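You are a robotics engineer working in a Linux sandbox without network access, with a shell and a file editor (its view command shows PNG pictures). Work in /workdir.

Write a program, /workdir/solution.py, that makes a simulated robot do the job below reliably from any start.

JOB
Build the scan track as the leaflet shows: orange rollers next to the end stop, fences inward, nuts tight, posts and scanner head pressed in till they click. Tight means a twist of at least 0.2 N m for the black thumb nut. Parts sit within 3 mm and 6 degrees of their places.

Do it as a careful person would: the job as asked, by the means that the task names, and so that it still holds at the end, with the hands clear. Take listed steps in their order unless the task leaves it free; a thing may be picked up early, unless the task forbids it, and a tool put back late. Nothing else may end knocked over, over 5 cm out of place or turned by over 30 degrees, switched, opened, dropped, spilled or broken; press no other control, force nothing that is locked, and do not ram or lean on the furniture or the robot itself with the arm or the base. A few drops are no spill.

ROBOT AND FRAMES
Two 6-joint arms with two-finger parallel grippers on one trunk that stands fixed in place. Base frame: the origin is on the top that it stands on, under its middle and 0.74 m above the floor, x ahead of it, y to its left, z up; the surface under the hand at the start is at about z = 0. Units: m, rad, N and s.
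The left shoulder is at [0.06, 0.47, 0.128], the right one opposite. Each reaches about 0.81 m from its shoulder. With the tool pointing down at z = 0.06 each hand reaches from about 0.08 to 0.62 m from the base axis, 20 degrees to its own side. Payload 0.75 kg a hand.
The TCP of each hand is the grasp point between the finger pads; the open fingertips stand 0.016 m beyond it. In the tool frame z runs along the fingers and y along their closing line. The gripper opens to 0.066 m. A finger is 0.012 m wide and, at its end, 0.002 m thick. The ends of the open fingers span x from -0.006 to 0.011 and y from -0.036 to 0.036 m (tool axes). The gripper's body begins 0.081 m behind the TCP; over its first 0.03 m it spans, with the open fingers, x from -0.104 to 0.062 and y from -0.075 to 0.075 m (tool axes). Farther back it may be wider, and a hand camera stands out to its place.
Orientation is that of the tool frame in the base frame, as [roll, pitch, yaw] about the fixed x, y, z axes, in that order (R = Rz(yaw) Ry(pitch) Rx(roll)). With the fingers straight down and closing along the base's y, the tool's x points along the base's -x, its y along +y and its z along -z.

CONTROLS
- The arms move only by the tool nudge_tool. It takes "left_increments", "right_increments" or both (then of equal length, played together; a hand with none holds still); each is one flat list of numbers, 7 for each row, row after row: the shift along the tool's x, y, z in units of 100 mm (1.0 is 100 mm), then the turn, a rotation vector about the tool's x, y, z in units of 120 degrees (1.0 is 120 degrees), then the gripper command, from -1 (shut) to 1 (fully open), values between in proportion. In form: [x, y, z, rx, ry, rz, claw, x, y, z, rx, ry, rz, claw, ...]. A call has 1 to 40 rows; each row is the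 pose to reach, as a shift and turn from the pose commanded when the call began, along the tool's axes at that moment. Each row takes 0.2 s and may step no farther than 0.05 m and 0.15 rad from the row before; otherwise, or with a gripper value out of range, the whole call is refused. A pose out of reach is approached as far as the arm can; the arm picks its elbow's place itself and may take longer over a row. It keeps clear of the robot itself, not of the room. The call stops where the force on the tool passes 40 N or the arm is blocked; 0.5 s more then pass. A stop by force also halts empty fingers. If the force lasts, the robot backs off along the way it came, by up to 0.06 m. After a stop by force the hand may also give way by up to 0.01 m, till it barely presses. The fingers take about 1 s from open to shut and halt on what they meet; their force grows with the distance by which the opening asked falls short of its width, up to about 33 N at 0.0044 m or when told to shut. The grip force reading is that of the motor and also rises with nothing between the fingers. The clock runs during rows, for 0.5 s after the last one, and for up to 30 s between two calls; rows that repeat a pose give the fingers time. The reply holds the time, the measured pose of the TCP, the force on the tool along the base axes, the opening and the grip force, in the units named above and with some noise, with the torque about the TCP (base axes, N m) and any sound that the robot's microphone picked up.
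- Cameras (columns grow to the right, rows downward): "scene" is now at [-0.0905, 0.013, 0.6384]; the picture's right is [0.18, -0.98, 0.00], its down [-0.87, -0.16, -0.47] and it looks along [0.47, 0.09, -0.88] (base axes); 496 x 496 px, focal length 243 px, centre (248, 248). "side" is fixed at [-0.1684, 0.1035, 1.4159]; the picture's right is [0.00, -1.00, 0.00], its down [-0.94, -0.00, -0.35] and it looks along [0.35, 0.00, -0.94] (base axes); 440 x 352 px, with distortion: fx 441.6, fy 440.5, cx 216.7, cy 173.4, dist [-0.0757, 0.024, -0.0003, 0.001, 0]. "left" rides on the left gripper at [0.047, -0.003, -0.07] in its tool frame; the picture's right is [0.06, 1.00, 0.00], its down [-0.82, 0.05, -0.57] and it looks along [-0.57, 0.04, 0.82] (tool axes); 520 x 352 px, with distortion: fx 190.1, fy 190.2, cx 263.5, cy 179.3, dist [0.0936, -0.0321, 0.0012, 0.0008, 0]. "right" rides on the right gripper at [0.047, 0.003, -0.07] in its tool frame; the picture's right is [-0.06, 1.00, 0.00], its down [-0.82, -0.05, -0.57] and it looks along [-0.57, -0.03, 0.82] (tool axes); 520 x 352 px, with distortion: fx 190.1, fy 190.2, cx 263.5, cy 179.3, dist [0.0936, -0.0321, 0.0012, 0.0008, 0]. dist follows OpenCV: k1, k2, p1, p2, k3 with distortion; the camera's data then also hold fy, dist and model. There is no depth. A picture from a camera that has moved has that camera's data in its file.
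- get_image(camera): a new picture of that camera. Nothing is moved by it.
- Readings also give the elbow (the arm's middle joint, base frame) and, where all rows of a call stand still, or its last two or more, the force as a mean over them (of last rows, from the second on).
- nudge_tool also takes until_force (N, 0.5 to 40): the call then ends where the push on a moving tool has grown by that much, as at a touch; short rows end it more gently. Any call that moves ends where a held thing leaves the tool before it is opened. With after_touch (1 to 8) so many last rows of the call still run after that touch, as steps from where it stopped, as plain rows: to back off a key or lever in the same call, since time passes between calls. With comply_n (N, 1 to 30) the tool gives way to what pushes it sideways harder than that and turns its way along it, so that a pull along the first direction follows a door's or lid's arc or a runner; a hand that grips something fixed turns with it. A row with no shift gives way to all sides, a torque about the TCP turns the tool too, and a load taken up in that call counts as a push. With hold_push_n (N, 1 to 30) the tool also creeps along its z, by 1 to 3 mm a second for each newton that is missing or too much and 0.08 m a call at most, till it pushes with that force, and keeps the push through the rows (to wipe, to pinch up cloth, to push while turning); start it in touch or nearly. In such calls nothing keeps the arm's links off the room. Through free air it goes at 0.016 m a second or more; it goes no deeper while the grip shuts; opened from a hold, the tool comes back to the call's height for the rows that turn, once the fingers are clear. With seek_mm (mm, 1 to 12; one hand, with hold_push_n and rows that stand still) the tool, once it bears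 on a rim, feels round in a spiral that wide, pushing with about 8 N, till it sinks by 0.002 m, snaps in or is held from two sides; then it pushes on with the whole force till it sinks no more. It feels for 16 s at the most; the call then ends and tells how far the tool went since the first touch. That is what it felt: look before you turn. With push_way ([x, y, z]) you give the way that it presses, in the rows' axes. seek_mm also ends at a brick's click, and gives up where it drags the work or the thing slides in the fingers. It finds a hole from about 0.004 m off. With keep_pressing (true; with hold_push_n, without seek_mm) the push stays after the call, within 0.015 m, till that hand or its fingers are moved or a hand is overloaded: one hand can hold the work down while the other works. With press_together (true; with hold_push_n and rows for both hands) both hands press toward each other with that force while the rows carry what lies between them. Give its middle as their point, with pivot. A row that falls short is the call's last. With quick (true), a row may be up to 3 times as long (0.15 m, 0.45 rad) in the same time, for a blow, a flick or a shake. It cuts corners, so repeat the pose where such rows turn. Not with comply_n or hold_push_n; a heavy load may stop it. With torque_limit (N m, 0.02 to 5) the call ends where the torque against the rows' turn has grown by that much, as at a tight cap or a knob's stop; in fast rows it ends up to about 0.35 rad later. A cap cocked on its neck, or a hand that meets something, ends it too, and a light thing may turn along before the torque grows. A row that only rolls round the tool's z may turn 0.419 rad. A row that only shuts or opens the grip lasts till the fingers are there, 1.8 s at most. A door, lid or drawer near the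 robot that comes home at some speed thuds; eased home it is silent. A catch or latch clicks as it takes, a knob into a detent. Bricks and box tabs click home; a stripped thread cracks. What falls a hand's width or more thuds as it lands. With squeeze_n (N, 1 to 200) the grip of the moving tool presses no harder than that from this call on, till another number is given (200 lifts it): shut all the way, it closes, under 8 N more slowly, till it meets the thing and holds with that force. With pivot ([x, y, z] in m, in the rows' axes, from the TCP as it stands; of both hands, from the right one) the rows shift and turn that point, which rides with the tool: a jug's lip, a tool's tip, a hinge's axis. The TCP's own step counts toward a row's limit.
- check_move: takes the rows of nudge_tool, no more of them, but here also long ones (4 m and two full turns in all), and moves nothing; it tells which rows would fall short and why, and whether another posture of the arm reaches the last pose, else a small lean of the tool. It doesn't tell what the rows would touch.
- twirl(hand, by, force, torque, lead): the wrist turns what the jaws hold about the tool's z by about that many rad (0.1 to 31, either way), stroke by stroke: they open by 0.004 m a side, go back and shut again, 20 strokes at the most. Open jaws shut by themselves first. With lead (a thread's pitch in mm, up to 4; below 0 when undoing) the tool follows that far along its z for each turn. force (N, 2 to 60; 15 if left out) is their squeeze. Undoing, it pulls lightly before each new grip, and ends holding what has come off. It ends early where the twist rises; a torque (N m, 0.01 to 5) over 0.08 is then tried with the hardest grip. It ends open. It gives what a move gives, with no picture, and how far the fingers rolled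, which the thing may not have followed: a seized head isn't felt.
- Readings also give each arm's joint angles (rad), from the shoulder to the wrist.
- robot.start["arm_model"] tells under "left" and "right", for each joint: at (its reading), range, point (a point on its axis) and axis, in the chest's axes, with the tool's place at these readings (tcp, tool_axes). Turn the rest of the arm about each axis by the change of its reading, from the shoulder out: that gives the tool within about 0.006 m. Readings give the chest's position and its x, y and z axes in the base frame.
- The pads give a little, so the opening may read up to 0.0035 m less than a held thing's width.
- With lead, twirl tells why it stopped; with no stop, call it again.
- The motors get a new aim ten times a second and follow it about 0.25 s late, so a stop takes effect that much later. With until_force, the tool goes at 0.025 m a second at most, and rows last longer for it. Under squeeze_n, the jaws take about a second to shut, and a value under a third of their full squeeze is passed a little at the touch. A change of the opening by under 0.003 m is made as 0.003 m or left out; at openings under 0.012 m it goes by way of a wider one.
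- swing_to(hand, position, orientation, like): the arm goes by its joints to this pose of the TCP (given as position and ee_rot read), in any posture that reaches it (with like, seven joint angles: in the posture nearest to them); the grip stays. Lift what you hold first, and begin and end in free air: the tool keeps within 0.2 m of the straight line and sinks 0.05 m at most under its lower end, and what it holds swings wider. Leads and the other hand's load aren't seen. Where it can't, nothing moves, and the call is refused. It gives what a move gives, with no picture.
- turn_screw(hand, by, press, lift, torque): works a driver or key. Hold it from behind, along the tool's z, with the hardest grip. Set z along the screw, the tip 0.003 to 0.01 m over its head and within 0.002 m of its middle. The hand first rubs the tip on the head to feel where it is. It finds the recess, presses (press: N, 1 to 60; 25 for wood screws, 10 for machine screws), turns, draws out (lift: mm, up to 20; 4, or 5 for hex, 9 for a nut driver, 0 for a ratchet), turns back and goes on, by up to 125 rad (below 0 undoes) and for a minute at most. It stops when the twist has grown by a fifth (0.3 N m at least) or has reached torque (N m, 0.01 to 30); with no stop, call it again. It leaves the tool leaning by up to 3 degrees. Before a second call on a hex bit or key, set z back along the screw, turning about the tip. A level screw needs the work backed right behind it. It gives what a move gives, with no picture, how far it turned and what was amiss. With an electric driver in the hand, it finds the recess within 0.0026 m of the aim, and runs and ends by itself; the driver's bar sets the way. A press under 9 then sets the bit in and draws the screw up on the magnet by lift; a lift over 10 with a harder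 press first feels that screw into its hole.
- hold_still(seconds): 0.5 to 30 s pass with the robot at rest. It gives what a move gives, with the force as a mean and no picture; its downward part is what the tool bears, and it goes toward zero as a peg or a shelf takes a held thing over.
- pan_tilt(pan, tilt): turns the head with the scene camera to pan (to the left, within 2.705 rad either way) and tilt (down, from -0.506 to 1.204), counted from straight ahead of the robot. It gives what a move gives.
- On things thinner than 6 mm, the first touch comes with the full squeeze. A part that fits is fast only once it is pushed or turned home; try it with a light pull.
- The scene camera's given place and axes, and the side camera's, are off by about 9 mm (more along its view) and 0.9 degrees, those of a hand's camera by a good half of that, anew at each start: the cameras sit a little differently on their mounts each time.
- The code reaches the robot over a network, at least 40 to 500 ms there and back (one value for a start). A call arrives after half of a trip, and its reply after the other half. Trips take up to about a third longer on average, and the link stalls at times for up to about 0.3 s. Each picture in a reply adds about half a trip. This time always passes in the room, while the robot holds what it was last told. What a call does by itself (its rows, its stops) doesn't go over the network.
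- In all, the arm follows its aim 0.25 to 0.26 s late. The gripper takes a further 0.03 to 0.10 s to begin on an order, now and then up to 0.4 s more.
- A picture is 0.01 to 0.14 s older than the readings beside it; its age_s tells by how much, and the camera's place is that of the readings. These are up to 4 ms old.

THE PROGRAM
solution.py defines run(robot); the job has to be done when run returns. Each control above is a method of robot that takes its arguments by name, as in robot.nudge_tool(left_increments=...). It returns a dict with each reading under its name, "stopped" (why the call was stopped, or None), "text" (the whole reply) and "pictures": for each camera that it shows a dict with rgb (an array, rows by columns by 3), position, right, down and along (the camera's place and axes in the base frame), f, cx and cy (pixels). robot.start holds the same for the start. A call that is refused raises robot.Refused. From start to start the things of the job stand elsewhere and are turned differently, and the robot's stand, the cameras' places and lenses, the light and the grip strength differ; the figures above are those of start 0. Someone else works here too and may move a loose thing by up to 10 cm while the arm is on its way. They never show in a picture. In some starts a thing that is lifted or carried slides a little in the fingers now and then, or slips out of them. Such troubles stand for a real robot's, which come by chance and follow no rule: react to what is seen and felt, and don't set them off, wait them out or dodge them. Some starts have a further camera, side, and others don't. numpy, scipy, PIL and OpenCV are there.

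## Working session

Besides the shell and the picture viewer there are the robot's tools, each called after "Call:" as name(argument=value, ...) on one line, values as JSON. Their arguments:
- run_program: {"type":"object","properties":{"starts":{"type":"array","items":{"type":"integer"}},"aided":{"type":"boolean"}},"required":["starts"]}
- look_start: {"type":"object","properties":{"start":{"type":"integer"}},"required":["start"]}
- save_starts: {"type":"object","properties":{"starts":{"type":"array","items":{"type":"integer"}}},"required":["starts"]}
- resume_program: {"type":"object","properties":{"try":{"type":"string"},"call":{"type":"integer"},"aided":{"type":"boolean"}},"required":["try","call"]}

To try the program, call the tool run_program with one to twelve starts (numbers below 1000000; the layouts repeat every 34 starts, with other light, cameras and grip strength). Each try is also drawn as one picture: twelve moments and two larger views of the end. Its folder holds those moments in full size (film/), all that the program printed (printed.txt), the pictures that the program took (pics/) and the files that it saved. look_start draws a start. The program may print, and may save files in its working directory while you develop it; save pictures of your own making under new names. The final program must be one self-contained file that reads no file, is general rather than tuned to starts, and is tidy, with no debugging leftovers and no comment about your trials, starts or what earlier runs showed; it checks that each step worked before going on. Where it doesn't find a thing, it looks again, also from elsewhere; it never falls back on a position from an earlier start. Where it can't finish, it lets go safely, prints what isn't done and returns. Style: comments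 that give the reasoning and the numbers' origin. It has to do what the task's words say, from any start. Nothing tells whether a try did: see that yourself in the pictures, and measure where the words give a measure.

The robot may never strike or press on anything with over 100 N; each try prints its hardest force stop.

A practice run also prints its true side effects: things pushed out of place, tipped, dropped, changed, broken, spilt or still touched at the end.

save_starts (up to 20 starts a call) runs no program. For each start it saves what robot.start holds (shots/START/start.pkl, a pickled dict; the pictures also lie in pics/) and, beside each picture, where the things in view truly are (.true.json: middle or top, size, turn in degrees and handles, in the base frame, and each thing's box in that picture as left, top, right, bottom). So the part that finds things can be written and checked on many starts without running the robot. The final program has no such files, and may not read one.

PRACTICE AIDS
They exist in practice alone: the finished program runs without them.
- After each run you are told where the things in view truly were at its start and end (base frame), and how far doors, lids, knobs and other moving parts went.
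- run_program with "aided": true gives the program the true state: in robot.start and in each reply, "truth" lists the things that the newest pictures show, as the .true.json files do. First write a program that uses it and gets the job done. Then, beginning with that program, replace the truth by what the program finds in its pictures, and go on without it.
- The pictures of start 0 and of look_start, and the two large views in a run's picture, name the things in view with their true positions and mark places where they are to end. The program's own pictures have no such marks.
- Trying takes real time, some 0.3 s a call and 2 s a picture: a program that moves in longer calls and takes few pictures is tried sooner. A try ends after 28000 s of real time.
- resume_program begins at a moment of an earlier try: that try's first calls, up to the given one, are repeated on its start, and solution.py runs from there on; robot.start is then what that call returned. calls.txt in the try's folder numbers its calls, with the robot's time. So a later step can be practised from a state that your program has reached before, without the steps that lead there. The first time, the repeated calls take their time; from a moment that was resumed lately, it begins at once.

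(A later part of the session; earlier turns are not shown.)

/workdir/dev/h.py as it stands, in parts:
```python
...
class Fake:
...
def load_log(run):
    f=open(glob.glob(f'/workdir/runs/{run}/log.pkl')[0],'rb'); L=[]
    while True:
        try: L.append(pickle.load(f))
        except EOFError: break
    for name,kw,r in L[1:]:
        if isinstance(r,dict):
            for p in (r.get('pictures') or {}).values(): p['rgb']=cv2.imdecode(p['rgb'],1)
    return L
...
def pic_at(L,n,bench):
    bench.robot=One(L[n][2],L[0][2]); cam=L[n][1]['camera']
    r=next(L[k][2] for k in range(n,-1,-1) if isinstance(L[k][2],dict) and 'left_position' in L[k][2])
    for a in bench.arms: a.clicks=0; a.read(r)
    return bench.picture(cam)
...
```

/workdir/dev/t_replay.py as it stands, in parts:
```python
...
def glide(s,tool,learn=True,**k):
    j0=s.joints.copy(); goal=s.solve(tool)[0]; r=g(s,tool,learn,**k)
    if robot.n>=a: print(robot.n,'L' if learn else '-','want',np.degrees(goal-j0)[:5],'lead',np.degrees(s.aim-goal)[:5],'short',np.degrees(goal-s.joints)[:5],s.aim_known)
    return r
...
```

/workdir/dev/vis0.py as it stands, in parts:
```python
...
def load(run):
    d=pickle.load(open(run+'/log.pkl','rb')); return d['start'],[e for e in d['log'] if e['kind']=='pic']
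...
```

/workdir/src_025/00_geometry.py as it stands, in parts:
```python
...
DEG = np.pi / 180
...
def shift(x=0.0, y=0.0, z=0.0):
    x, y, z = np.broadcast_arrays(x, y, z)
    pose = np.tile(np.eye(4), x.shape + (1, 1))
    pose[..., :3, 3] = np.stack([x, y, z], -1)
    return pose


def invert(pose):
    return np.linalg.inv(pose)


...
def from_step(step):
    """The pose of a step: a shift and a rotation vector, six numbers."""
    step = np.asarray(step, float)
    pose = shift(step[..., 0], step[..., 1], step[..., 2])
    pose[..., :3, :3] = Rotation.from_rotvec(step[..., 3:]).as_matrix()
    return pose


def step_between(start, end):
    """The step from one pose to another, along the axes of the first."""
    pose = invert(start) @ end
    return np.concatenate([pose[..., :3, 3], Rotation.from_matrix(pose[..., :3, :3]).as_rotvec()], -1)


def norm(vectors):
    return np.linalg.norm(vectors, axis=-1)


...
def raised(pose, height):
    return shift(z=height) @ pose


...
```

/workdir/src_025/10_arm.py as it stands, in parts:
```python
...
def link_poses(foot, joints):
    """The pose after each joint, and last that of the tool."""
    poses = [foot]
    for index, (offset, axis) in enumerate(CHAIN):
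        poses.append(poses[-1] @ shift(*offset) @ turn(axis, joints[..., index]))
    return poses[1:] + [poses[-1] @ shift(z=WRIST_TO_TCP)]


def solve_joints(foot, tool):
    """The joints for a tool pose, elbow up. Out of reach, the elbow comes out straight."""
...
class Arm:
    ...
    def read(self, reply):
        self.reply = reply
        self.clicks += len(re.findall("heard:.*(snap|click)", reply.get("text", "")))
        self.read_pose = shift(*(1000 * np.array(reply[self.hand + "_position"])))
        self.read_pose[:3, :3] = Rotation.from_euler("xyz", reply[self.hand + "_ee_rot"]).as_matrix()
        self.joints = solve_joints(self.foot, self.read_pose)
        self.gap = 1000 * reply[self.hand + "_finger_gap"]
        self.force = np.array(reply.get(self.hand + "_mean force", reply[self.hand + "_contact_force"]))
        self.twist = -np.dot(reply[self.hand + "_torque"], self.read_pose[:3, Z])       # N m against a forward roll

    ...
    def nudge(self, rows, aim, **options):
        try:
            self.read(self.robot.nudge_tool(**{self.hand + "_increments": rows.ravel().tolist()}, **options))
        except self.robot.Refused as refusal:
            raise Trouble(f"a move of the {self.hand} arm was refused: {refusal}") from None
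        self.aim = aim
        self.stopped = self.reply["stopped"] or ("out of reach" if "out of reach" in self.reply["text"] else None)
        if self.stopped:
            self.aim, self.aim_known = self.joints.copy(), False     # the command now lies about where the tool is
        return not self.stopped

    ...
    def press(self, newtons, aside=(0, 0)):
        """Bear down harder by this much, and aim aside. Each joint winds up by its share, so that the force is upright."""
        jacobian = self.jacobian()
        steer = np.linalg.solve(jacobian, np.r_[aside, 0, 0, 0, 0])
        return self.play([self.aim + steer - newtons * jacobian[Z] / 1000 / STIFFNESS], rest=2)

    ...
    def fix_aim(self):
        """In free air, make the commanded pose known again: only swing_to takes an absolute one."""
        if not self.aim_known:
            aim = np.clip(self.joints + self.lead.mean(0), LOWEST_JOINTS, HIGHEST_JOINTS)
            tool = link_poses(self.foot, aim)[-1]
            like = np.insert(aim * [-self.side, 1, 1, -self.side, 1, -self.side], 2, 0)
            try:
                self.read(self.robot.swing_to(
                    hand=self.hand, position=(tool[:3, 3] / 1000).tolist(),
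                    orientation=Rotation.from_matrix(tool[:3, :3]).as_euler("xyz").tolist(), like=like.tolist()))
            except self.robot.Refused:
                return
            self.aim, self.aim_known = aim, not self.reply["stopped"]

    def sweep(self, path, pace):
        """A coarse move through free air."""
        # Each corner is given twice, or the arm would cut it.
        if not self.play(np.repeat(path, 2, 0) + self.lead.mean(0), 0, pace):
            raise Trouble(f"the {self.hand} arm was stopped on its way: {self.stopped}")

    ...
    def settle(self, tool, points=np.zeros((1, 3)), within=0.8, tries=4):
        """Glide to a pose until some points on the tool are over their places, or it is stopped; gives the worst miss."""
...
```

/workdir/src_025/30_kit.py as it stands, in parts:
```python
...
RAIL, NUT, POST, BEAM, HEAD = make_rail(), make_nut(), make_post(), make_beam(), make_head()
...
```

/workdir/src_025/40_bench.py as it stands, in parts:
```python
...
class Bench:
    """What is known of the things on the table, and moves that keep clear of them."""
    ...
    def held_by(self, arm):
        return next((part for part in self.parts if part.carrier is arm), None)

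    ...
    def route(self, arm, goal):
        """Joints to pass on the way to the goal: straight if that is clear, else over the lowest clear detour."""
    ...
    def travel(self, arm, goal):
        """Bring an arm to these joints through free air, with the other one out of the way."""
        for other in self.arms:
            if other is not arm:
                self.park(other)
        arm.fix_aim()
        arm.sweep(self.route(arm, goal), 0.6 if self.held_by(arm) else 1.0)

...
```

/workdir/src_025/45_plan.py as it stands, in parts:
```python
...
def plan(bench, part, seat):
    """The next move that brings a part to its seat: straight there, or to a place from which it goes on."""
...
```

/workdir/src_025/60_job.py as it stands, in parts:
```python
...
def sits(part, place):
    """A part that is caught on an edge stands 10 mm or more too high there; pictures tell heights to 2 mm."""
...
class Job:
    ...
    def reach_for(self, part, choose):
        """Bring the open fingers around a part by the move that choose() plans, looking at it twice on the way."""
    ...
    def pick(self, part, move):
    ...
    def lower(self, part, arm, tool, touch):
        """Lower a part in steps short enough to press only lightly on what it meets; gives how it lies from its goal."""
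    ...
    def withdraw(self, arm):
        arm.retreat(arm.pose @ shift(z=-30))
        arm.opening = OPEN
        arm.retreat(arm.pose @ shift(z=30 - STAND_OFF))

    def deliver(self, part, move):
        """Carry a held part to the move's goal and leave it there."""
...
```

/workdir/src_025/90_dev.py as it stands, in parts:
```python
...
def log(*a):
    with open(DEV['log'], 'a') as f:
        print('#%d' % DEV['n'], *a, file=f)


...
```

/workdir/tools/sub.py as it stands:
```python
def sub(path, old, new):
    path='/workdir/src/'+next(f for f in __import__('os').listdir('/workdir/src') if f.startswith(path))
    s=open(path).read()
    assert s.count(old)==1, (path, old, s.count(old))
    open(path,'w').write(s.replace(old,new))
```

```bash
cd /workdir && cat src/40_bench.py
```

```text
# --------------------------------------------------------------------------------- the bench

# How far a thing may be from its known pose: deviations of side and height (mm), of yaw and tilt (degrees).
UNCALIBRATED = (14, 12, 2.5, 1.2)       # in a camera that is as far off as the robot's description allows
BY_COLOUR = (5, 2, 2, 0.7)              # where its colours put it
AT_REST = (5, 1.5, 2.5, 0.4)            # lying flat where an overview showed it
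JUST_SEEN = (2, 1.5, 1.5, 0.4)          # just measured or set down
ASKEW = (5, 5, 4, 4)                    # perhaps caught on an edge
LIFTED = (1.5, 4, 1, 0.7)               # perhaps lifted a little
FALLEN = (6, 12, 4, 8)                  # fallen on other things
STEADY = (1, 0.5, 0.3, 0.1)             # the frame, once the arms are calibrated on it


class Part:
    """A thing on the bench, or a place for one. Its pose is kept relative to its carrier: a part, an arm or none."""

    def __init__(self, kind, pose, carrier=None):
        self.kind = kind
        self.doubt = AT_REST        # how well its pose is known
        self.origin = None          # the place that it last rested at
        self.seat = None            # the place on the track that it has taken
        self.rolled = 0.0           # how far it has been screwed on
        self.handled = False        # whether it has been lifted, and so may have fallen
        self.failures = []          # the arms and tool poses that have not worked
        self.out_of_reach = []      # the poses at which no hand could take it: it may have been mistaken there
        self.put(pose, carrier)

    def put(self, pose, carrier):
        self.carrier = carrier
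        self.local = invert(carrier.pose) @ pose if carrier else pose

    @property
    def pose(self):
        return self.carrier.pose @ self.local if self.carrier else self.local

    def update(self, pose):
        self.put(pose, self.carrier)


def balls(radius, *axes):
    centres = lattice(*axes)
    return np.c_[centres, np.full(len(centres), radius)]


# The hand as balls (x, y, z, radius), from its stated size and from pictures: the fingers' slide,
# the two camera housings, and the wrist. The forearm's balls are given from the wrist back.
HAND_BALLS = np.r_[balls(16, (-24, 0, 24), spread(-64, 64, 18), [-93]), balls(19, (-91, -69, -47), (-12, 12), (-96, -112)),
                   balls(15, (43, 53), [0], (-73, -87)), balls(38, [0], [0], (-135, -165)), balls(58, [0], [0], [-200])]
FOREARM_BALLS = balls(42, [0], [0], spread(-300, -60, 40))


def hand_balls(gap, held=None):
    """The hand with its fingers, and with what it holds, given as (shape, pose in the tool's frame)."""
    heights = np.array([FINGERTIP, 9, 3, -4, -12, -21, -30, -40, -48, -58, -68])
    low, high, thickness = (np.interp(-heights, -FINGER[:, 0], FINGER[:, k]) for k in (1, 2, 3))
    low, high = np.minimum(low, -6), np.maximum(high, 11)       # the tips' stated span
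    fingers = [(x, side * (gap / 2 + y), heights[k], 0) for k in range(len(heights)) for side in (1, -1)
               for x in (low[k], (low[k] + high[k]) / 2, high[k]) for y in (0, thickness[k])]
    return np.r_[HAND_BALLS, fingers, shape_balls(*held) if held else np.zeros((0, 4))]


def shape_balls(shape, pose):
    some = np.concatenate([balls(radius, *[spread(m - h, m + h, 15) if h < 7 else np.linspace(m - h, m + h, 2 + int(h / 8))
                                           for m, h in zip(middle, half)]) for middle, half, radius in shape.blocks])
    return np.c_[apply(pose, some[:, :3]), some[:, 3]]


class Obstacles:
    """The rounded boxes of some things, given as (shape, pose), and the table."""

    def __init__(self, things):
        blocks = [(invert(pose @ shift(*middle)), half, radius) for shape, pose in things for middle, half, radius in shape.blocks]
        self.frames, self.halves, self.radii = map(np.array, zip(*blocks))

    def distances(self, points, some=slice(None)):
        frames = self.frames[some, :3]
        out = np.abs(frames[..., :3] @ points.T + frames[..., 3:]) - self.halves[some, :, None]
        return np.sqrt((np.maximum(out, 0) ** 2).sum(1)) + np.minimum(out.max(1), 0) - self.radii[some, None]

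    def clearance(self, centres, radii, table=True):
        """For each set of balls, the least distance to anything; more than 80 mm is not told exactly."""
        least = []
        for each in np.reshape(centres, (-1, len(radii), 3)):
            middle = each.mean(0, keepdims=True)
            near = self.distances(middle)[:, 0] < (norm(each - middle) + radii).max() + 80
            least.append(min((self.distances(each, near) - radii).min(initial=80),
                             (each[:, 2] - radii).min() if table else np.inf))
        return np.array(least)


def arm_balls(arm, joints, hand):
    links = arm.links(joints)
    return (np.concatenate([apply(links[-1], hand[:, :3]), apply(links[3], FOREARM_BALLS[:, :3])], -2),
            np.r_[hand[:, 3], FOREARM_BALLS[:, 3]])


def arm_room(obstacles, arm, joints, hand):
    """An arm's clearance from things and from itself. Its own limit is exactly known, and so needs 6 mm less."""
    return np.minimum(obstacles.clearance(*arm_balls(arm, joints, hand)), arm.own_room(joints) + 6)


def free_roll(obstacles, arm, joints):
    """The wrist's widest range about its angle over which the hand's body stays clear."""
    wrists = np.arange(-2.8, 2.81, 0.1)
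    room = arm_room(obstacles, arm, np.c_[np.tile(joints[:5], (len(wrists), 1)), wrists], HAND_BALLS)
    blocked = wrists[room < min(10, np.interp(joints[5], wrists, room) - 2)]
    return blocked[blocked < joints[5]].max(initial=-2.9) + 0.1, blocked[blocked > joints[5]].min(initial=2.9) - 0.1


def within_reach(points):
    """Where the job's things can lie: ahead of the trunk, between the arms' feet and their reach."""
    return (points[:, 0] > -70) & (points[:, 0] < 760) & (np.abs(points[:, 1]) < 600)


class Bench:
    """What is known of the things on the table, and moves that keep clear of them."""

    def __init__(self, robot):
        self.robot = robot
        self.arms = [Arm(robot, hand) for hand in ("left", "right")]
        self.parts, self.lost = [], []
        self.greys, self.scene_error = {}, np.eye(4)
        self.random = np.random.default_rng(0)
        self.anywhere = Shape()     # the layer that a lost part may lie in
        self.anywhere.block((-1000, -1000, -500), (1000, 1000, 70))
        # The head's pole, which leans back, and the arms' feet, as the pictures show them.
        self.trunk = Shape()
        self.trunk.rod((0, 0, -45), 45, 90)
        for z in range(60, 600, 80):
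            self.trunk.block((-0.2 * z - 30, -22, z - 55), (-0.2 * z + 30, 22, z + 55), 15)
        for arm in self.arms:
            for half, height in (((102, 45), 20), ((45, 102), 20), ((76, 76), 20)):
                self.trunk.box(np.r_[arm.foot[:2, 3] - half, 0], np.r_[arm.foot[:2, 3] + half, height])
            self.trunk.rod(np.r_[arm.foot[:2, 3], -70], 70, 260)

    def of_kind(self, *kinds):
        return [part for part in self.parts if part.kind in kinds]

    def held_by(self, arm):
        return next((part for part in self.parts if part.carrier is arm), None)

    def others(self, *left_out):
        return [(part.kind.shape, part.pose) for part in self.parts if part not in left_out]

    def obstacles(self, *left_out, wary=False):
        layer = [(self.anywhere, np.eye(4))] if wary and self.lost else []
        return Obstacles(self.others(*left_out) + [(self.trunk, np.eye(4))] + layer)

    def over_work(self, points):
        """Whether points lie over the area that this job's things take up. Beyond it are the wall and others' work."""
        places = np.array([part.pose[:2, 3] for part in self.parts + self.lost])
        return (points[..., :2] < places.max(0) + [110, 160]).all(-1) & (points[..., Y] > places[:, Y].min() - 160)

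    def lose(self, part):
        if part in self.lost:
            return
        if not isinstance(part.carrier, Arm):
            part.origin = Part(part.kind, part.pose, part.carrier)
        part.put(part.pose, None)
        self.parts.remove(part)
        self.lost.append(part)

    def find(self, part, pose, carrier=None, deviations=AT_REST):
        part.put(pose, carrier)
        part.doubt = deviations
        self.lost.remove(part)
        self.parts.append(part)

    def picture(self, camera):
        data = self.robot.get_image(camera=camera)["pictures"][camera]
        arm = next((arm for arm in self.arms if arm.hand == camera), None)
        if arm:
            arm.joints = solve_joints(arm.foot, camera_pose(data) @ invert(arm.mount))
            picture = Picture(data, arm.camera())
            picture.hide(arm.pose, finger_solids(arm.gap), 4)
        else:
            picture = Picture(data, camera_pose(data) @ (self.scene_error if camera == "scene" else np.eye(4)))
            picture.hide(np.eye(4), [box for box in self.trunk.boxes() if box[:, Z].mean() < 50], 0)
            for each in self.arms:
                centres, radii = arm_balls(each, each.joints, np.r_[HAND_BALLS, balls(25, [0], (-40, 40), (-10, -50))])
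                picture.hide(np.eye(4), [centre + 0.8 * radius * CUBE for centre, radius in zip(centres, radii)], 3)
        if camera not in self.greys:
            self.greys[camera] = picture.table_grey()
        picture.grey = self.greys[camera]
        return picture

    def route(self, arm, goal):
        """Joints to pass on the way to the goal: straight if that is clear, else over the lowest clear detour."""
        part = self.held_by(arm)
        hand = hand_balls(max(arm.gap, arm.opening), part and (part.kind.shape, part.local))
        obstacles = self.obstacles(part, wary=True)
        ends = np.array([arm.joints, goal])
        tools = arm.tool(ends)
        room = arm_room(obstacles, arm, ends, hand)

        def shortfalls(path):
            """By how much a path misses the clearance it should have, and the clearance it must have."""
            joints = np.concatenate([np.linspace(a, b, 3 + int(np.abs(b - a).max() / 0.04))
                                     for a, b in zip([arm.joints] + path, path)])
            clear = arm_room(obstacles, arm, joints, hand)
            # 30 mm cover the sag and the cut corners well; the ends may be tighter, as they are.
            from_ends = apart(arm.tool(joints)[:, None], tools)
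            return [(np.minimum(most, (room - 2 + slope * from_ends).min(1)) - clear).max() for most, slope in ((30, 0.3), (12, 0.1))]

        def paths():
            yield [goal]
            climbs = []
            for lift in (0, 35, 70, 110, 160, 220):
                tops = [arm.solve_leaning(raised(tool, tools[:, 2, 3].max() + lift - tool[2, 3])) for tool in tools]
                if all(top is not None for top in tops):
                    climbs.append(tops)
                    yield tops + [goal]
            for _ in range(60 if climbs else 0):
                up, down = climbs[self.random.integers(len(climbs))]
                via = up + self.random.uniform(size=6) * (down - up) + self.random.normal(0, [0.25, 0.25, 0.25, 0.1, 0.2, 0.6])
                yield [up, np.clip(via, LOWEST_JOINTS, HIGHEST_JOINTS), down, goal]

        tried = []
        for path in paths():
            wished, needed = shortfalls(path)
            if wished <= 0:
                return path
            if needed <= 0:
                tried.append((wished + 0.1 * len(tried), path))
        if not tried:
            raise Trouble(f"no clear way for the {arm.hand} arm")
        return min(tried, key=lambda entry: entry[0])[1]

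    def travel(self, arm, goal):
        """Bring an arm to these joints through free air, with the other one out of the way."""
        for other in self.arms:
            if other is not arm:
                self.park(other)
        arm.fix_aim()
        arm.sweep(self.route(arm, goal), 0.6 if self.held_by(arm) else 1.0)

    def park(self, arm):
        if np.abs(arm.joints - arm.parking).max() > 0.1:
            arm.fix_aim()
            arm.sweep(self.route(arm, arm.parking), 1.0)

    def viewpoints(self, arm, targets, nearest, farthest):
        """Postures of all sorts, well clear of everything, that point the hand's camera at one target each."""
        random, count = self.random, len(targets)
        cameras = (turn(Z, random.uniform(-np.pi, np.pi, count)) @ turn(Y, random.uniform(-0.6, 0.9, count))
                   @ turn(X, random.uniform(-0.5, 0.5, count)) @ DOWN @ arm.mount)
        cameras[:, :3, 3] = targets - cameras[:, :3, 2] * random.uniform(nearest, farthest, (count, 1))
        joints, allowed = arm.solve(cameras @ invert(arm.mount))
        tools = arm.tool(joints)
        allowed &= (tools[:, Z, 3] > 150) & (cameras[:, Z, Z] < -0.7) & self.over_work(apply(tools, HAND_BALLS[:, :3])).all(1)
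        joints = joints[allowed][:200]
        return joints[arm_room(self.obstacles(wary=True), arm, joints, hand_balls(OPEN)) > 70]
```

```bash
cd /workdir && cat > dev/t_anchor.py <<'E'
# fits, between two swings of an arm, a rigid offset between the believed and the real commanded pose
from h import *
def calls(run):
    f=open(f'runs/{run}/log.pkl','rb')
    while True:
        try: n,kw,r=pickle.load(f)
        except EOFError: return
        if n=='get_image': yield n,None,None
        else: yield n,kw,r
def pose(p,e):
    T=shift(*(1000*np.array(p))); T[:3,:3]=Rotation.from_euler('xyz',e).as_matrix(); return T
for run in sys.argv[1:]:
    L=list(calls(run)); b=Bench(Fake(L[0][2]))
    for a in b.arms:
        h=a.hand; cmd=None; segs=[]
        for n,(name,kw,r) in enumerate(L[1:],1):
            if not isinstance(r,dict): continue
            if name=='swing_to' and kw['hand']==h:
                cmd=pose(kw['position'],kw['orientation']); last=solve_joints(a.foot,cmd); sg=np.zeros(6)
                T=pose(r[h+'_position'],r[h+'_ee_rot']); segs.append((n,cmd,step_between(cmd,T),[]))
            elif name=='nudge_tool' and h+'_increments' in kw and cmd is not None:
                if r['stopped']: cmd=None; continue
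                row=np.reshape(kw[h+'_increments'],(-1,7))[-1]; cmd=cmd@from_step(row[:6]*np.repeat([100,120*DEG],3))
                T=pose(r[h+'_position'],r[h+'_ee_rot']); q=solve_joints(a.foot,T); qc=solve_joints(a.foot,cmd)
                mv=q-last; last=q; sg=np.where(abs(mv)>.1*DEG,np.sign(mv),0)
                if abs(r[h+'_contact_force'][2])<3 and abs(mv[1:3]).min()>.3*DEG: segs[-1][3].append((cmd,q,sg))
        for n,c0,off,S in segs:
            if len(S)<60: continue
            C=np.array([s[0] for s in S]); Q=np.array([s[1] for s in S]); G=np.array([s[2] for s in S])
            P=link_poses(a.foot,Q); reach=np.hypot(*(P[3][:,:2,3]-a.foot[:2,3]).T)/500; fore=np.hypot(*(P[3][:,:2,3]-P[2][:,:2,3]).T)/300
            def res(x,useE=1):
                qc=solve_joints(a.foot,c0@from_step(x[:6]*useE*np.repeat([1,DEG],3))@invert(c0)@C)
                d=np.degrees(Q-qc)-G*x[6:12]; d[:,1]-=x[12]*reach+x[14]*reach*G[:,1]; d[:,2]-=x[13]*fore
                return d.ravel()
            from scipy.optimize import least_squares
            f0=least_squares(res,np.zeros(15),args=(0,),loss='soft_l1',f_scale=.3); f1=least_squares(res,np.zeros(15),loss='soft_l1',f_scale=.3)
            rms=lambda f:np.sqrt((f.fun.reshape(-1,6)**2).mean(0))
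            print(run,h,'#%d'%n,len(S),'rms',rms(f0),'->',rms(f1),'\n    E',f1.x[:6],' read-asked at swing',np.r_[off[:3],np.degrees(off[3:])],'sag',f1.x[12:14])
print([r['text'] for n,kw,r in L if n=='swing_to'][-1][:700])
E
PYTHONPATH=dev:$PYTHONPATH python3 dev/t_anchor.py 025_start203 025_start186 025_start194 025_start182
```

```text
025_start203 left #1 114 rms [0.22 0.27 0.31 0.17 0.23 0.25] -> [0.21 0.27 0.31 0.16 0.22 0.25] 
    E [-0.51 -0.06  0.45 -0.08  0.03 -0.06]  read-asked at swing [ 0.63  0.73  8.39 -1.16  0.97  0.  ] sag [1.09 0.54]
025_start203 right #3 391 rms [0.49 0.78 1.55 0.44 1.71 0.47] -> [0.23 0.63 1.07 0.26 0.59 0.37] 
    E [-4.27  2.59 -2.26 -0.12  0.34  0.41]  read-asked at swing [-0.29  0.35  8.78  1.06  0.72  0.  ] sag [1.29 0.77]
025_start186 left #1 125 rms [0.21 0.35 0.37 0.21 0.27 0.28] -> [0.2  0.35 0.36 0.19 0.26 0.27] 
    E [-0.63 -0.57 -0.01 -0.07 -0.02  0.02]  read-asked at swing [-0.13  0.29  8.24 -0.87  0.86 -0.  ] sag [1.04 0.69]
025_start186 left #700 81 rms [0.18 0.28 0.36 0.23 0.25 0.22] -> [0.18 0.28 0.36 0.22 0.24 0.22] 
    E [-0.07  0.08 -0.35 -0.02 -0.04 -0.01]  read-asked at swing [ 0.6  -1.16 11.66  1.43 -0.57  0.05] sag [1.1  0.57]
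025_start186 right #3 106 rms [0.27 0.42 0.7  0.28 0.56 0.31] -> [0.23 0.39 0.72 0.23 0.49 0.26] 
    E [-1.36  0.58 -1.77 -0.2  -0.04  0.01]  read-asked at swing [-0.37  0.6   9.45  0.86  0.68  0.01] sag [1.24 0.6 ]
025_start194 left #1 116 rms [0.18 0.33 0.36 0.23 0.21 0.28] -> [0.18 0.32 0.34 0.23 0.2  0.28] 
    E [ 0.33  0.2  -0.34 -0.01  0.05 -0.03]  read-asked at swing [ 0.33  0.42  8.   -1.26  0.99  0.  ] sag [1.16 0.56]
025_start194 right #3 108 rms [0.33 0.56 0.75 0.32 0.5  0.34] -> [0.23 0.5  0.54 0.3  0.35 0.31] 
    E [-0.43  2.34  2.13  0.07 -0.1  -0.15]  read-asked at swing [-0.87  0.78  9.21  1.18  0.48  0.  ] sag [1.23 0.76]
025_start182 left #1 118 rms [0.23 0.33 0.52 0.17 0.36 0.29] -> [0.21 0.32 0.47 0.16 0.3  0.26] 
    E [-0.71 -0.42 -0.51  0.03  0.01  0.01]  read-asked at swing [-0.12 -0.23  9.55 -0.99  0.67 -0.  ] sag [1.21 0.67]
025_start182 right #3 63 rms [0.3  0.3  0.39 0.28 0.27 0.32] -> [0.26 0.31 0.38 0.27 0.26 0.32] 
    E [-0.73 -0.28  0.01  0.07 -0.11  0.04]  read-asked at swing [ 0.14 -0.2   7.99  0.78  0.95  0.  ] sag [1.2  0.63]
t: 1260.7
left_position: [0.3433, 0.5574, 0.2402]
left_ee_rot: [-3.14, -0.004, -2.842]
left_contact_force: [-0.3, 0.1, 0.5]
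left_torque: [0.02, 0.02, -0.02]
left_finger_gap: 0.066
left_finger_force: 0.1
left_joint angles: [-0.3, -0.204, 0.0, 1.756, 0.002, 1.595, 0.0]
left_elbow: [0.0579, 0.469, 0.434]
right_position: [0.1512, -0.0887, 0.1417]
right_ee_rot: [-3.079, -0.009, -0.782]
right_contact_force: [0.4, 1.8, -0.5]
right_torque: [-0.05, 0.03, 0.02]
right_finger_gap: 0.066
right_finger_force: 0.1
right_joint angles: [1.356, 0.112, 0.0, 1.723, -0.044, 1.258, -0.991]
right_elbow: [0.08, -0.379, 0.4188]
chest position: [0.0001, -0.0, 0.128]
chest axes: [[1.0, 0.0, 0.0], [0.0, 1.0, 0.0], [0.0,
```

```bash
cd /workdir && cat > dev/t_anchor2.py <<'E'
from h import *
exec(open('dev/t_anchor.py').read().split("for run in")[0].split('from h import *')[1])
run,h,lo,hi,every=sys.argv[1],sys.argv[2],*map(int,sys.argv[3:6])
L=list(calls(run)); b=Bench(Fake(L[0][2])); a=b.arms[h=='right']; cmd=None; k=0
for n,(name,kw,r) in enumerate(L[1:],1):
    if not isinstance(r,dict): continue
    if name=='swing_to' and kw['hand']==h: cmd=pose(kw['position'],kw['orientation']); print(n,'swing')
    elif name=='nudge_tool' and h+'_increments' in kw and cmd is not None:
        if r['stopped']: cmd=None; continue
        rows=np.reshape(kw[h+'_increments'],(-1,7)); allc=cmd@from_step(rows[:,:6]*np.repeat([100,120*DEG],3)); cmd=allc[-1]
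        T=pose(r[h+'_position'],r[h+'_ee_rot']); q=solve_joints(a.foot,T); qc=solve_joints(a.foot,cmd); qa=np.degrees(solve_joints(a.foot,allc))
        P=link_poses(a.foot,q); reach=np.hypot(*(P[3][:2,3]-a.foot[:2,3]))/500; fore=np.hypot(*(P[3][:2,3]-P[2][:2,3]))/300
        d=np.degrees(q-qc); d[1]-=1.25*reach; d[2]-=.7*fore
        k+=1
        if lo<=n<=hi and (k%every==0 or len(rows)>6): print(n,len(rows),'q',np.degrees(q).round(),'res',d.round(1),'min elbow %.0f'%qa[:,2].min(),'wrist %.0f'%qa[:,4].min(), 'q4 %.0f'%abs(qa[:,3]).max())
E
PYTHONPATH=dev:$PYTHONPATH python3 dev/t_anchor2.py 025_start203 right 200 790 6
```

```text
3 swing
238 12 q [21. 37. 56.  1. 77. 81.] res [ 0.  -1.2  0.7  0.   0.1 -0.7] min elbow 55 wrist 77 q4 1
240 10 q [ 22.  38.  36.   5.  80. 153.] res [-0.4 -0.1  0.6 -0.  -0.1 -0.4] min elbow 35 wrist 77 q4 5
242 8 q [ 7.  3. 99. 52. 48. 89.] res [ 0.5  0.4 -0.5 -0.9 -0.1  0.8] min elbow 44 wrist 48 q4 53
244 28 q [ 21.  38.  55.  -2.  77. -78.] res [-0.4 -0.7  0.1  0.2  0.1  0.3] min elbow 54 wrist 49 q4 51
246 4 q [ 22.  40.  58.  -2.  73. -78.] res [-0.1 -0.8 -0.6 -0.   0.4  0.3] min elbow 56 wrist 73 q4 2
253 31 q [  56.   30.   70.    0.   81. -128.] res [-0.2  1.  -0.1 -0.1 -0.3  0.1] min elbow 26 wrist 76 q4 2
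260 2 q [  55.   28.   75.    3.   75. -129.] res [ 0.2 -0.5 -0.7 -0.1  0.4  0.2] min elbow 75 wrist 75 q4 3
266 2 q [  55.   29.   78.    3.   71. -129.] res [-0.5 -0.7 -0.4 -0.2  0.3  0.2] min elbow 77 wrist 71 q4 3
273 2 q [  55.   30.   79.    3.   69. -130.] res [-0.1  0.1  0.  -0.2  0.1 -0.1] min elbow 78 wrist 69 q4 3
277 32 q [-17. -12. 100.   0.  92.  -0.] res [ 0.1  0.3 -0.5 -0.  -0.1 -0.5] min elbow 48 wrist 87 q4 3
340 11 q [ 54.  -4. 122.   0.  60. 102.] res [-0.2 -0.6 -0.5 -0.1  0.3 -0.3] min elbow 102 wrist 59 q4 0
343 2 q [ 55.   0. 125.   0.  54. 103.] res [ 0.4 -0.4 -0.6 -0.1 -0.   0.4] min elbow 125 wrist 54 q4 0
350 19 q [ 77.  35.  72.   0.  72. 107.] res [-0.  -0.7 -0.8 -0.2  0.2 -0.1] min elbow 64 wrist 57 q4 0
357 2 q [ 77.  37.  74.   0.  68. 107.] res [-0.1 -0.  -0.3  0.  -0.3 -0.2] min elbow 74 wrist 68 q4 0
361 26 q [-17. -11. 100.  -0.  92.   1.] res [ 0.3  0.5 -0.8 -0.1  0.2  0.5] min elbow 33 wrist 86 q4 0
452 12 q [ 56.   9. 106.  -0.  64.  68.] res [-0.3 -0.2 -0.9 -0.1  0.3 -0.3] min elbow 100 wrist 63 q4 0
456 3 q [ 56.  13. 110.   0.  56.  69.] res [-0.6 -0.4 -0.8  0.2  0.2 -0.2] min elbow 109 wrist 56 q4 0
461 24 q [78. 21. 96.  0. 62. 18.] res [-0.5 -0.6 -0.8  0.2  0.4 -0.1] min elbow 89 wrist 61 q4 0
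463 3 q [78. 22. 98.  0. 58. 18.] res [-0.6 -0.7 -0.6  0.3  0.1 -0.4] min elbow 97 wrist 58 q4 0
469 4 q [78. 21. 96. -0. 63. 18.] res [-0.3  0.6  0.1  0.2  0.2 -0.2] min elbow 95 wrist 60 q4 0
472 24 q [-16. -11. 100.  -0.  92.   1.] res [ 0.4  0.5 -1.  -0.1  0.4  0.4] min elbow 68 wrist 76 q4 0
561 13 q [ 63.   7. 108.   4.  62.  97.] res [-0.1 -0.5 -1.  -0.2  0.6 -0.1] min elbow 101 wrist 62 q4 4
566 3 q [ 63.  13. 113.   5.  53.  96.] res [-0.6 -0.5 -0.7  0.2  0.4  0. ] min elbow 113 wrist 52 q4 5
571 40 q [ 58.  37.  50.   0.  90. -78.] res [ 0.2 -0.4 -0.5  0.   0.4  0.2] min elbow 50 wrist 59 q4 4
572 20 q [  56.   51.   36.   -2.   90. -158.] res [ 0.2  1.4 -1.3  0.   0.5  0.2] min elbow 25 wrist 89 q4 2
579 2 q [  55.   50.   39.   -1.   88. -158.] res [-0.5  0.9 -1.2 -0.2  0.4 -0. ] min elbow 40 wrist 87 q4 1
582 15 q [ 55.  50.  39.  -1.  87. 160.] res [-0.5  0.1 -1.  -0.3  0.9 -0.3] min elbow 40 wrist 86 q4 1
585 2 q [ 55.  50.  39.  -1.  88. 160.] res [-0.1  0.1 -0.7  0.   0.  -0. ] min elbow 39 wrist 88 q4 1
589 23 q [-16. -12. 100.  -0.  92.   1.] res [ 0.9  0.5 -1.  -0.2  0.6  1.1] min elbow 23 wrist 91 q4 1
649 13 q [ 74.  -3. 122.   0.  60. 112.] res [-0.5  0.2 -1.6  0.1  0.6 -0.2] min elbow 102 wrist 59 q4 0
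651 4 q [ 74.  -0. 125.   0.  54. 112.] res [-0.8 -0.2 -1.2  0.4  0.3 -0.4] min elbow 124 wrist 54 q4 0
658 3 q [ 74.   1. 126.   1.  52. 112.] res [-0.2  0.7 -0.7  0.2  0.5 -0.3] min elbow 126 wrist 49 q4 0
659 40 q [ 70.  24.  80.   0.  76. -74.] res [-0.2  0.1 -1.3  0.3  0.8  0.4] min elbow 80 wrist 57 q4 0
660 11 q [  69.   30.   70.    0.   79. -114.] res [-0.1  0.3 -1.8  0.2  1.2  0.2] min elbow 71 wrist 75 q4 0
665 2 q [  69.   32.   71.    1.   77. -116.] res [-0.   0.2 -2.1  0.2  1.   0.4] min elbow 73 wrist 76 q4 1
672 2 q [  69.   31.   72.    1.   76. -115.] res [-0.1  0.1 -2.2  0.2  1.  -0.5] min elbow 73 wrist 75 q4 1
678 3 q [  69.   31.   70.    0.   77. -115.] res [-0.2  1.9 -1.7  0.1  0.8 -0. ] min elbow 71 wrist 75 q4 0
685 2 q [  69.   32.   73.    0.   75. -115.] res [-0.2 -0.  -1.7 -0.   1.1 -0.5] min elbow 74 wrist 74 q4 0
689 13 q [ 69.  31.  73.   0.  75. 160.] res [-1.   0.5 -1.5 -0.2  2.4 -0.4] min elbow 74 wrist 73 q4 0
691 2 q [ 69.  31.  73.   0.  75. 160.] res [-0.4  1.1 -1.5  0.2  0.9 -0.1] min elbow 74 wrist 74 q4 0
695 18 q [-16. -13. 101.  -0.  91.   1.] res [ 0.9  0.5 -0.9 -0.1  0.5  1.3] min elbow 66 wrist 85 q4 0
763 13 q [ 14.   7.  95.  18.  68. -64.] res [ 0.   0.2 -0.7 -0.2  0.5  1.3] min elbow 95 wrist 67 q4 18
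765 4 q [ 15.  10.  97.  18.  64. -66.] res [-0.  -0.1 -1.3 -0.3  0.6  1.2] min elbow 96 wrist 63 q4 19
772 2 q [ 16.  14.  99.  20.  58. -67.] res [ 0.4 -0.2 -0.7 -0.2  0.2  1. ] min elbow 99 wrist 58 q4 20
774 37 q [75. 40. 45.  2. 74. -3.] res [-0.9  2.7 -5.3  0.6  2.8  0.1] min elbow 26 wrist 68 q4 19
779 2 q [75. 40. 47.  3. 73. -4.] res [-0.9  2.7 -4.   0.4  2.   0. ] min elbow 51 wrist 71 q4 3
786 2 q [75. 40. 47.  3. 73. -4.] res [-0.3  2.6 -3.7  0.2  1.8 -0.2] min elbow 50 wrist 71 q4 3
```

```bash
cd /workdir
export PYTHONPATH=tools:dev:$PYTHONPATH; python3 - <<'E'
from sub import sub
sub('10', '''        """A coarse move through free air."""
        # Each corner is given twice, or the arm would cut it.
''', '''        """A coarse move through free air. Its long rows may leave the commanded pose some millimetres off."""
        self.aim_known = False
        # Each corner is given twice, or the arm would cut it.
''')
sub('40', '''        arm.sweep(self.route(arm, goal), 0.6 if self.held_by(arm) else 1.0)
''', '''        arm.sweep(self.route(arm, goal), 0.6 if self.held_by(arm) else 1.0)
        arm.fix_aim()
''')
sub('60', '''        kind, unseen = part.kind, 0
        touch''', '''        kind, unseen, on_beam = part.kind, 0, goal.carrier and goal.carrier.kind is BEAM
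        touch''')
sub('60', '''            miss = self.lower(part, arm, tool, touch)
            if self.clicked''', '''            miss = self.lower(part, arm, tool, touch)
            if on_beam and miss[Z] > kind.proud:
                miss += self.bear_down(arm)
            if self.clicked''')
sub('60', '''            elif miss[Z] < (touch + kind.proud) / 2:
''', '''            elif miss[Z] < (touch + kind.proud) / 2 and norm(miss[:2]) < 7:
''')
sub('60', '''            if goal.carrier and goal.carrier.kind is BEAM and self.wedged(arm, goal.carrier):''', '''            if on_beam and self.wedged(arm, goal.carrier):''')
sub('60', '''    def wedged(self, arm, carrier):
        """Whether a light carrier comes along when the hand rises by less than its pins' 16 mm; if so it is put back."""
        low, halfway = arm.pose, raised(carrier.pose, 4)
        arm.glide(raised(low, 10), learn=False)
''', '''    def bear_down(self, arm):
        """Press with half a push fit's force, which sinks a part that is only caught in its hole's mouth; gives the way."""
        start = arm.pose
        for _ in range(4):
            arm.press(4)
            way = (arm.pose - start)[:3, 3]
            log('  bear down', way, arm.force)
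            if arm.stopped or arm.force[Z] > 12.5 or way[Z] < -4 or norm(way[:2]) > 2.5:
                break
        return way

    def wedged(self, arm, carrier):
        """Whether a light carrier comes along when the hand rises by half its pins' 16 mm; if so it is put back."""
        low, halfway = arm.pose, raised(carrier.pose, 4)
        arm.settle(raised(low, 8), within=1.5, tries=3)
''')
sub('60', '''            move = self.reach_for(part, lambda: plan(self.bench, part, seat))
            self.pick(part, move)
            self.deliver(part, move)
            if not part.seat:
''', '''            move = self.reach_for(part, lambda: plan(self.bench, part, seat))
            if sits(part, seat):        # as the looks on the way there have shown; lifting it might take its carrier along
                part.seat = seat
                return self.withdraw(move.arm)
            self.pick(part, move)
            self.deliver(part, move)
            if not part.seat:
''')
E
sed -n '/def insert/,/def withdraw/p' src/60_job.py; sed -n '/def fit(self/,/# Fastening/p' src/60_job.py; cat src/50_survey.py
```

```text
    def insert(self, part, arm, goal):
        """Lower a held part into its goal, anew and a little aside while it is blocked; True if it is held fast there."""
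        kind, unseen, on_beam = part.kind, 0, goal.carrier and goal.carrier.kind is BEAM
        touch = kind.first_touch if goal.carrier else 0
        for offset in PECKS:
            unseen += not self.see_held(arm, part, goal.carrier)
            if unseen > 2:
                raise Trouble(f"the {kind.name} is not seen in the fingers")
            tools = goal.pose @ kind.alike @ invert(part.local)
            tool = shift(*offset) @ tools[norm(step_between(arm.pose, tools)[:, 3:]).argmin()]
            miss = self.lower(part, arm, tool, touch)
            if on_beam and miss[Z] > kind.proud:
                miss += self.bear_down(arm)
            if self.clicked(part) or (not goal.carrier and miss[Z] < 6):
                return self.clicked(part)
            low = arm.pose
            if goal.carrier and kind is NUT:        # it only comes to rest on its stud
                if norm(miss[:2]) < 2 and miss[Z] < touch + 3 and self.start_thread(part, arm):
                    return True
            elif miss[Z] < (touch + kind.proud) / 2 and norm(miss[:2]) < 7:
                self.see_held(arm, part, goal.carrier)
                # What is to be pressed in needs only to have entered its hole.
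                if part.pose[Z, 3] < goal.pose[Z, 3] + touch - 6 if kind.pressed else sits(part, goal):
                    return False
            if on_beam and self.wedged(arm, goal.carrier):
                return True
            if not arm.glide(raised(arm.pose, max(touch + 12 - miss[Z] - (arm.pose - low)[Z, 3], 5)), learn=False):
                raise Trouble(f"the {kind.name} could not be lifted again: {arm.stopped}")
            arm.fix_aim()
        raise Trouble(f"the {kind.name} does not go into its place")

    def bear_down(self, arm):
        """Press with half a push fit's force, which sinks a part that is only caught in its hole's mouth; gives the way."""
        start = arm.pose
        for _ in range(4):
            arm.press(4)
            way = (arm.pose - start)[:3, 3]
            log('  bear down', way, arm.force)
            if arm.stopped or arm.force[Z] > 12.5 or way[Z] < -4 or norm(way[:2]) > 2.5:
                break
        return way

    def wedged(self, arm, carrier):
        """Whether a light carrier comes along when the hand rises by half its pins' 16 mm; if so it is put back."""
        low, halfway = arm.pose, raised(carrier.pose, 4)
        arm.settle(raised(low, 8), within=1.5, tries=3)
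        fit = measure(self.bench.picture(arm.hand), carrier.kind, halfway, doubt(halfway, *LIFTED), self.bench.others(carrier))
        log('  wedged?', '%.1f of %.1f' % (fit.pose[Z, 3] - carrier.pose[Z, 3], arm.pose[Z, 3] - low[Z, 3]))
        if fit.score < carrier.kind.least_fit or fit.pose[Z, 3] < halfway[Z, 3]:
            return False
        for height in (4, 0, -4):
            arm.glide(raised(low, height), learn=False)
        return True

    def withdraw(self, arm):
    def fit(self, part, seat):
        """Bring a part to its seat, by way of another place if no one grasp will do."""
        for _ in range(3):
            move = self.reach_for(part, lambda: plan(self.bench, part, seat))
            if sits(part, seat):        # as the looks on the way there have shown; lifting it might take its carrier along
                part.seat = seat
                return self.withdraw(move.arm)
            self.pick(part, move)
            self.deliver(part, move)
            if not part.seat:
                self.see_lying(move.arm, part)
                part.seat = seat if move.goal is seat and sits(part, seat) else None
            if part.seat:
                log('RESULT', part.kind.name, show6(step_between(seat.pose, part.pose)))
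                return
        raise Trouble(f"the {part.kind.name} does not sit in its seat")

    # Fastening


# -------------------------------------------------------------------- survey and calibration

HEAD_VIEWS = ((0.1, 1.0), (0.55, 1.0), (-0.4, 1.0), (0.1, 1.2))     # pan and tilt; the first shows the whole bench


def overviews(bench):
    """Pictures of the whole bench with the arms parked: from the head, turned several ways, and from the side."""
    for arm in bench.arms:
        bench.park(arm)
    for pan, tilt in HEAD_VIEWS:
        bench.robot.pan_tilt(pan=pan, tilt=tilt)
        yield bench.picture("scene")
    if "side" in bench.robot.start["pictures"]:
        yield bench.picture("side")


def stock(bench, holder, picture):
    """Add what a holder starts with: rollers, of which the two most orange are such, or the posts and the head."""
    if holder.kind is TRAY:
        poses = holder.pose @ shift(TRAY_PLACES, 0, TRAY_AXLES) @ turn(Z, np.pi / 2)
        ranks = np.argsort(np.argsort(-colour_score(picture, ORANGE, poses)))
        bench.parts += [Part(ORANGE if rank < 2 else STEEL, pose, holder) for rank, pose in zip(ranks, poses)]
    if holder.kind is STAND:
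        bench.parts += [Part(POST if y else HEAD, holder.pose @ shift(0, y, STAND_TOP), holder) for y in STAND_PLACES]
        bench.lose(bench.of_kind(HEAD)[0])      # it may lie beside the stand, which only a close look tells


def covered(parts, points):
    return np.any([part.kind.overlap(part.pose, shift(*points.T)) for part in parts] + [np.zeros(len(points))], axis=0)


def on_table(bench, picture, part, count):
    """Fits of things like a lost part on the bare table."""
    kind = part.kind if part.origin else {TRAY: FULL_TRAY, STAND: FULL_STAND}.get(part.kind, part.kind)
    flat = bench.of_kind(FRAME, TRAY, STAND, LEAFLET, BEAM, part.kind)

    def allowed(points):
        return within_reach(points) & ~covered(flat, points) & (bench.over_work(points) | (not part.origin))

    return detect(picture, kind, kind.rests, count, allowed, bench.others(), UNCALIBRATED if kind is FRAME else BY_COLOUR)


def survey(bench, frame=None):
    """Find everything anew, but for a frame that is given. What the overviews do not show stays on the list of lost things."""
    kinds = [FRAME] * (not frame) + [LEAFLET, TRAY, STAND] + [RAIL] * 2 + [STOP, BEAM] + [NUT] * 4
    bench.parts, bench.lost = [frame] if frame else [], [Part(kind, shift(350)) for kind in kinds]
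    for picture in overviews(bench):
        for kind in dict.fromkeys(kinds):       # large things first, so that small ones are not looked for on them
            lost = [part for part in bench.lost if part.kind is kind]
            for part, fit in zip(lost, on_table(bench, picture, lost[0], len(lost)) if lost else ()):
                bench.find(part, fit.pose)
                stock(bench, part, picture)
        if not any(part.kind in kinds for part in bench.lost):
            break
    bench.lost = [part for part in bench.lost if part.kind is not LEAFLET]      # it is only something to keep clear of
    if not bench.of_kind(FRAME):
        raise Trouble("the track frame was not found")


class Calibration:
    """Both arms' errors and the frame's place (x, y, yaw), fitted to the hand cameras' views of the frame."""

    def __init__(self, bench):
        self.bench, self.frame = bench, bench.of_kind(FRAME)[0]
        self.surveyed = self.frame.pose
        self.scale = np.r_[ARM_DOUBT, ARM_DOUBT, 18, 18, 2 * DEG]
        self.state, self.covariance = np.zeros(len(self.scale)), np.eye(len(self.scale))
        self.views = {arm: [] for arm in bench.arms}

    def unpack(self, state):
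        values = state * self.scale
        errors = dict(zip(self.bench.arms, np.split(values[:-3], 2)))
        return errors, self.surveyed @ shift(*values[-3:-1]) @ turn(Z, values[-1])

    def frame_in_camera(self, arm, joints, state):
        errors, frame = self.unpack(state)
        return invert(arm.camera(joints, errors[arm])) @ frame

    def slopes(self, arm, joints):
        """How the frame's pose in the camera depends on the state."""
        here = self.frame_in_camera(arm, joints, self.state)
        return np.stack([step_between(here, self.frame_in_camera(arm, joints, self.state + nudge)) / 0.01
                         for nudge in 0.01 * np.eye(len(self.state))], -1)

    def misses(self, state):
        misses = [state]
        for arm, views in self.views.items():
            if views:
                joints, seen, weights = map(np.array, zip(*views))
                steps = (weights @ step_between(seen, self.frame_in_camera(arm, joints, state))[..., None])[..., 0]
                # A view that fits none of the others loses its say.
                misses.append((steps / (1 + (steps ** 2).sum(1, keepdims=True) / 40) ** 0.25).ravel())
        return np.concatenate(misses)

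    def view(self, arm, joints):
        self.bench.travel(arm, joints)
        picture = self.bench.picture(arm.hand)
        slopes = self.slopes(arm, arm.joints)
        floor = doubt(self.frame.pose, 0.35, 0.35, 0.1, 0.1)       # what the error model leaves unexplained
        fit = measure(picture, FRAME, self.frame.pose, 1.5 * slopes @ self.covariance @ slopes.T + 9 * floor,
                      self.bench.others(self.frame))
        if fit.score < FRAME.least_fit:
            return
        noise = np.linalg.inv(fit.information + 1e-6 * np.eye(6)) + floor
        self.views[arm].append((arm.joints, invert(picture.pose) @ fit.pose, np.linalg.cholesky(np.linalg.inv(noise)).T))
        result = least_squares(self.misses, self.state, method="lm", xtol=1e-3)
        self.state, self.covariance = result.x, np.linalg.inv(result.jac.T @ result.jac)
        errors, frame = self.unpack(self.state)
        self.frame.update(frame)
        for each, error in errors.items():
            each.error = error

    def run(self, wanted=8):
        for arm in self.bench.arms:
            targets = apply(self.frame.pose, np.random.default_rng(1).uniform(-1, 1, (3000, 3)) * [110, 50, 0])
            joints = self.bench.viewpoints(arm, targets, 230, 400)
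            for tried in range(len(joints)):
                if len(self.views[arm]) == wanted or tried > len(self.views[arm]) + 3:
                    break
                # Take the view that tells most, for the least travel.
                slopes = self.slopes(arm, joints) / np.repeat([0.5, 0.15 * DEG], 3)[:, None]
                gain = np.linalg.slogdet(np.eye(6) + slopes @ self.covariance @ np.swapaxes(slopes, 1, 2))[1]
                best = np.argmax(gain - 0.3 * np.abs(joints - arm.joints).max(1))
                self.view(arm, joints[best])
                joints = np.delete(joints, best, 0)
            if len(self.views[arm]) < wanted - 2:
                raise Trouble(f"the {arm.hand} arm could not be calibrated")


def orient_frame(bench, frame):
    """Little more than the end stop's slot tells the frame's ends apart, so three close views vote on them."""
    level = shift(*frame.pose[:2, 3]) @ turn(Z, np.arctan2(*frame.pose[1::-1, 0])) @ FRAME.rests[0]
    poses, votes, picture = level @ HALF_TURNS, np.array([0.01, 0]), None
    for _ in range(3):
        picture = close_view(bench, level[:3, 3], picture)
        if picture:
            votes += [measure(picture, FRAME, pose, 2 * doubt(pose, *UNCALIBRATED)).support.mean() for pose in poses]
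    frame.update(poses[votes.argmax()])


def calibrate(bench):
    """Calibrate the arms on the frame, and the head's camera on the frame as the arms found it; then survey again."""
    survey(bench)
    frame = bench.of_kind(FRAME)[0]
    orient_frame(bench, frame)
    Calibration(bench).run()
    picture = next(overviews(bench))
    fit = measure(picture, FRAME, frame.pose, doubt(frame.pose, *UNCALIBRATED))
    if fit.score < FRAME.least_fit:
        raise Trouble("the frame is not where the hands saw it")
    bench.scene_error = bench.scene_error @ invert(picture.pose) @ frame.pose @ invert(fit.pose) @ picture.pose
    survey(bench, frame)


def close_view(bench, place, unlike=None):
    """A picture of a place from the nearer hand: a steep one, which hides least, or one from 30 degrees off another."""
    for arm in sorted(bench.arms, key=lambda arm: norm(arm.foot[:3, 3] - place)):
        joints = bench.viewpoints(arm, np.tile(place, (800, 1)), 230, 330)
        if len(joints):
            ways = arm.camera(joints)[:, :3, Z]
            costs = ways[:, Z] + bench.random.uniform(0, 0.2, len(ways))
            if unlike:
                costs += 4 * np.maximum(ways @ (place - unlike.pose[:3, 3]) / norm(place - unlike.pose[:3, 3]) - np.cos(30 * DEG), 0)
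            arm.opening = OPEN
            bench.travel(arm, joints[costs.argmin()])
            return bench.picture(arm.hand)
    return None


def sightings(bench, picture, part):
    """Where a picture suggests that a lost part is: fits, each with its carrier and its deviations."""
    kind, place = part.kind, part.origin
    if place:       # it may only have been hard to see, or have dropped back to where it was taken from
        fit = measure(picture, kind, place.pose, doubt(place.pose, *ASKEW), bench.others(), kind.slides)
        if fit.clear(kind):
            yield fit, place.carrier, ASKEW
    for fit in on_table(bench, picture, part, 2):
        yield fit, None, AT_REST
    if part.handled:        # it may have fallen on the frame, the tray or the stand, where its like must not pass for it
        picture = copy.copy(picture)
        picture.hidden = picture.hidden.copy()
        for other in bench.of_kind(kind):
            picture.hide(other.pose, kind.shape.boxes(), 1)
        below, rests = bench.of_kind(FRAME, TRAY, STAND, BEAM), [raised(kind.rests[0], level) for level in (20, 50)]
        for fit in detect(picture, kind, rests, 2, lambda points: covered(below, points) & (norm(points - part.pose[:3, 3]) < 250),
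                          bench.others(), FALLEN):
            yield fit, None, FALLEN


def search_for(bench, part):
    """Look all over the bench for a lost part, first where it was last known to be. A find has to show from two sides."""
    kind, hint, refuted = part.kind, part.pose[:3, 3] * [1, 1, 0], list(part.out_of_reach)
    everywhere = sorted(lattice((150, 450), (-450, -150, 150, 450), [0]), key=lambda place: norm(place - hint))
    pictures = itertools.chain((close_view(bench, hint) for _ in range(3)), overviews(bench),
                               (close_view(bench, place) for place in everywhere))
    for picture in filter(None, pictures):
        for first, carrier, deviations in sightings(bench, picture, part):
            if sum(apart(first.pose, pose) < 15 for pose in refuted) > 1:
                continue
            # What the first picture told holds, but for the error of its camera's place.
            before = np.linalg.inv(first.information + np.linalg.inv(doubt(first.pose, *deviations))) + doubt(first.pose, *AT_REST)
            second = close_view(bench, apply(first.pose, kind.patches[0][2]).mean(0), picture)
            fit = second and measure(second, kind, first.pose, before, bench.others(), kind.slides)
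            if fit and fit.clear(kind) and not any(apart(fit.pose, other.pose) < 15 for other in bench.of_kind(kind)):
                # A holder that was only pushed aside keeps its ends, and so the order of what it holds.
                turned = kind is STAND and fit.pose[:3, X] @ part.pose[:3, X] < 0
                bench.find(part, fit.pose @ HALF_TURNS[int(turned)], carrier, JUST_SEEN if deviations is AT_REST else ASKEW)
                return None if part.origin else stock(bench, part, second)
            refuted.append(first.pose)
    raise Trouble(f"the {kind.name} was not found")


def search(bench):
    while bench.lost:
        search_for(bench, bench.lost[0])
```

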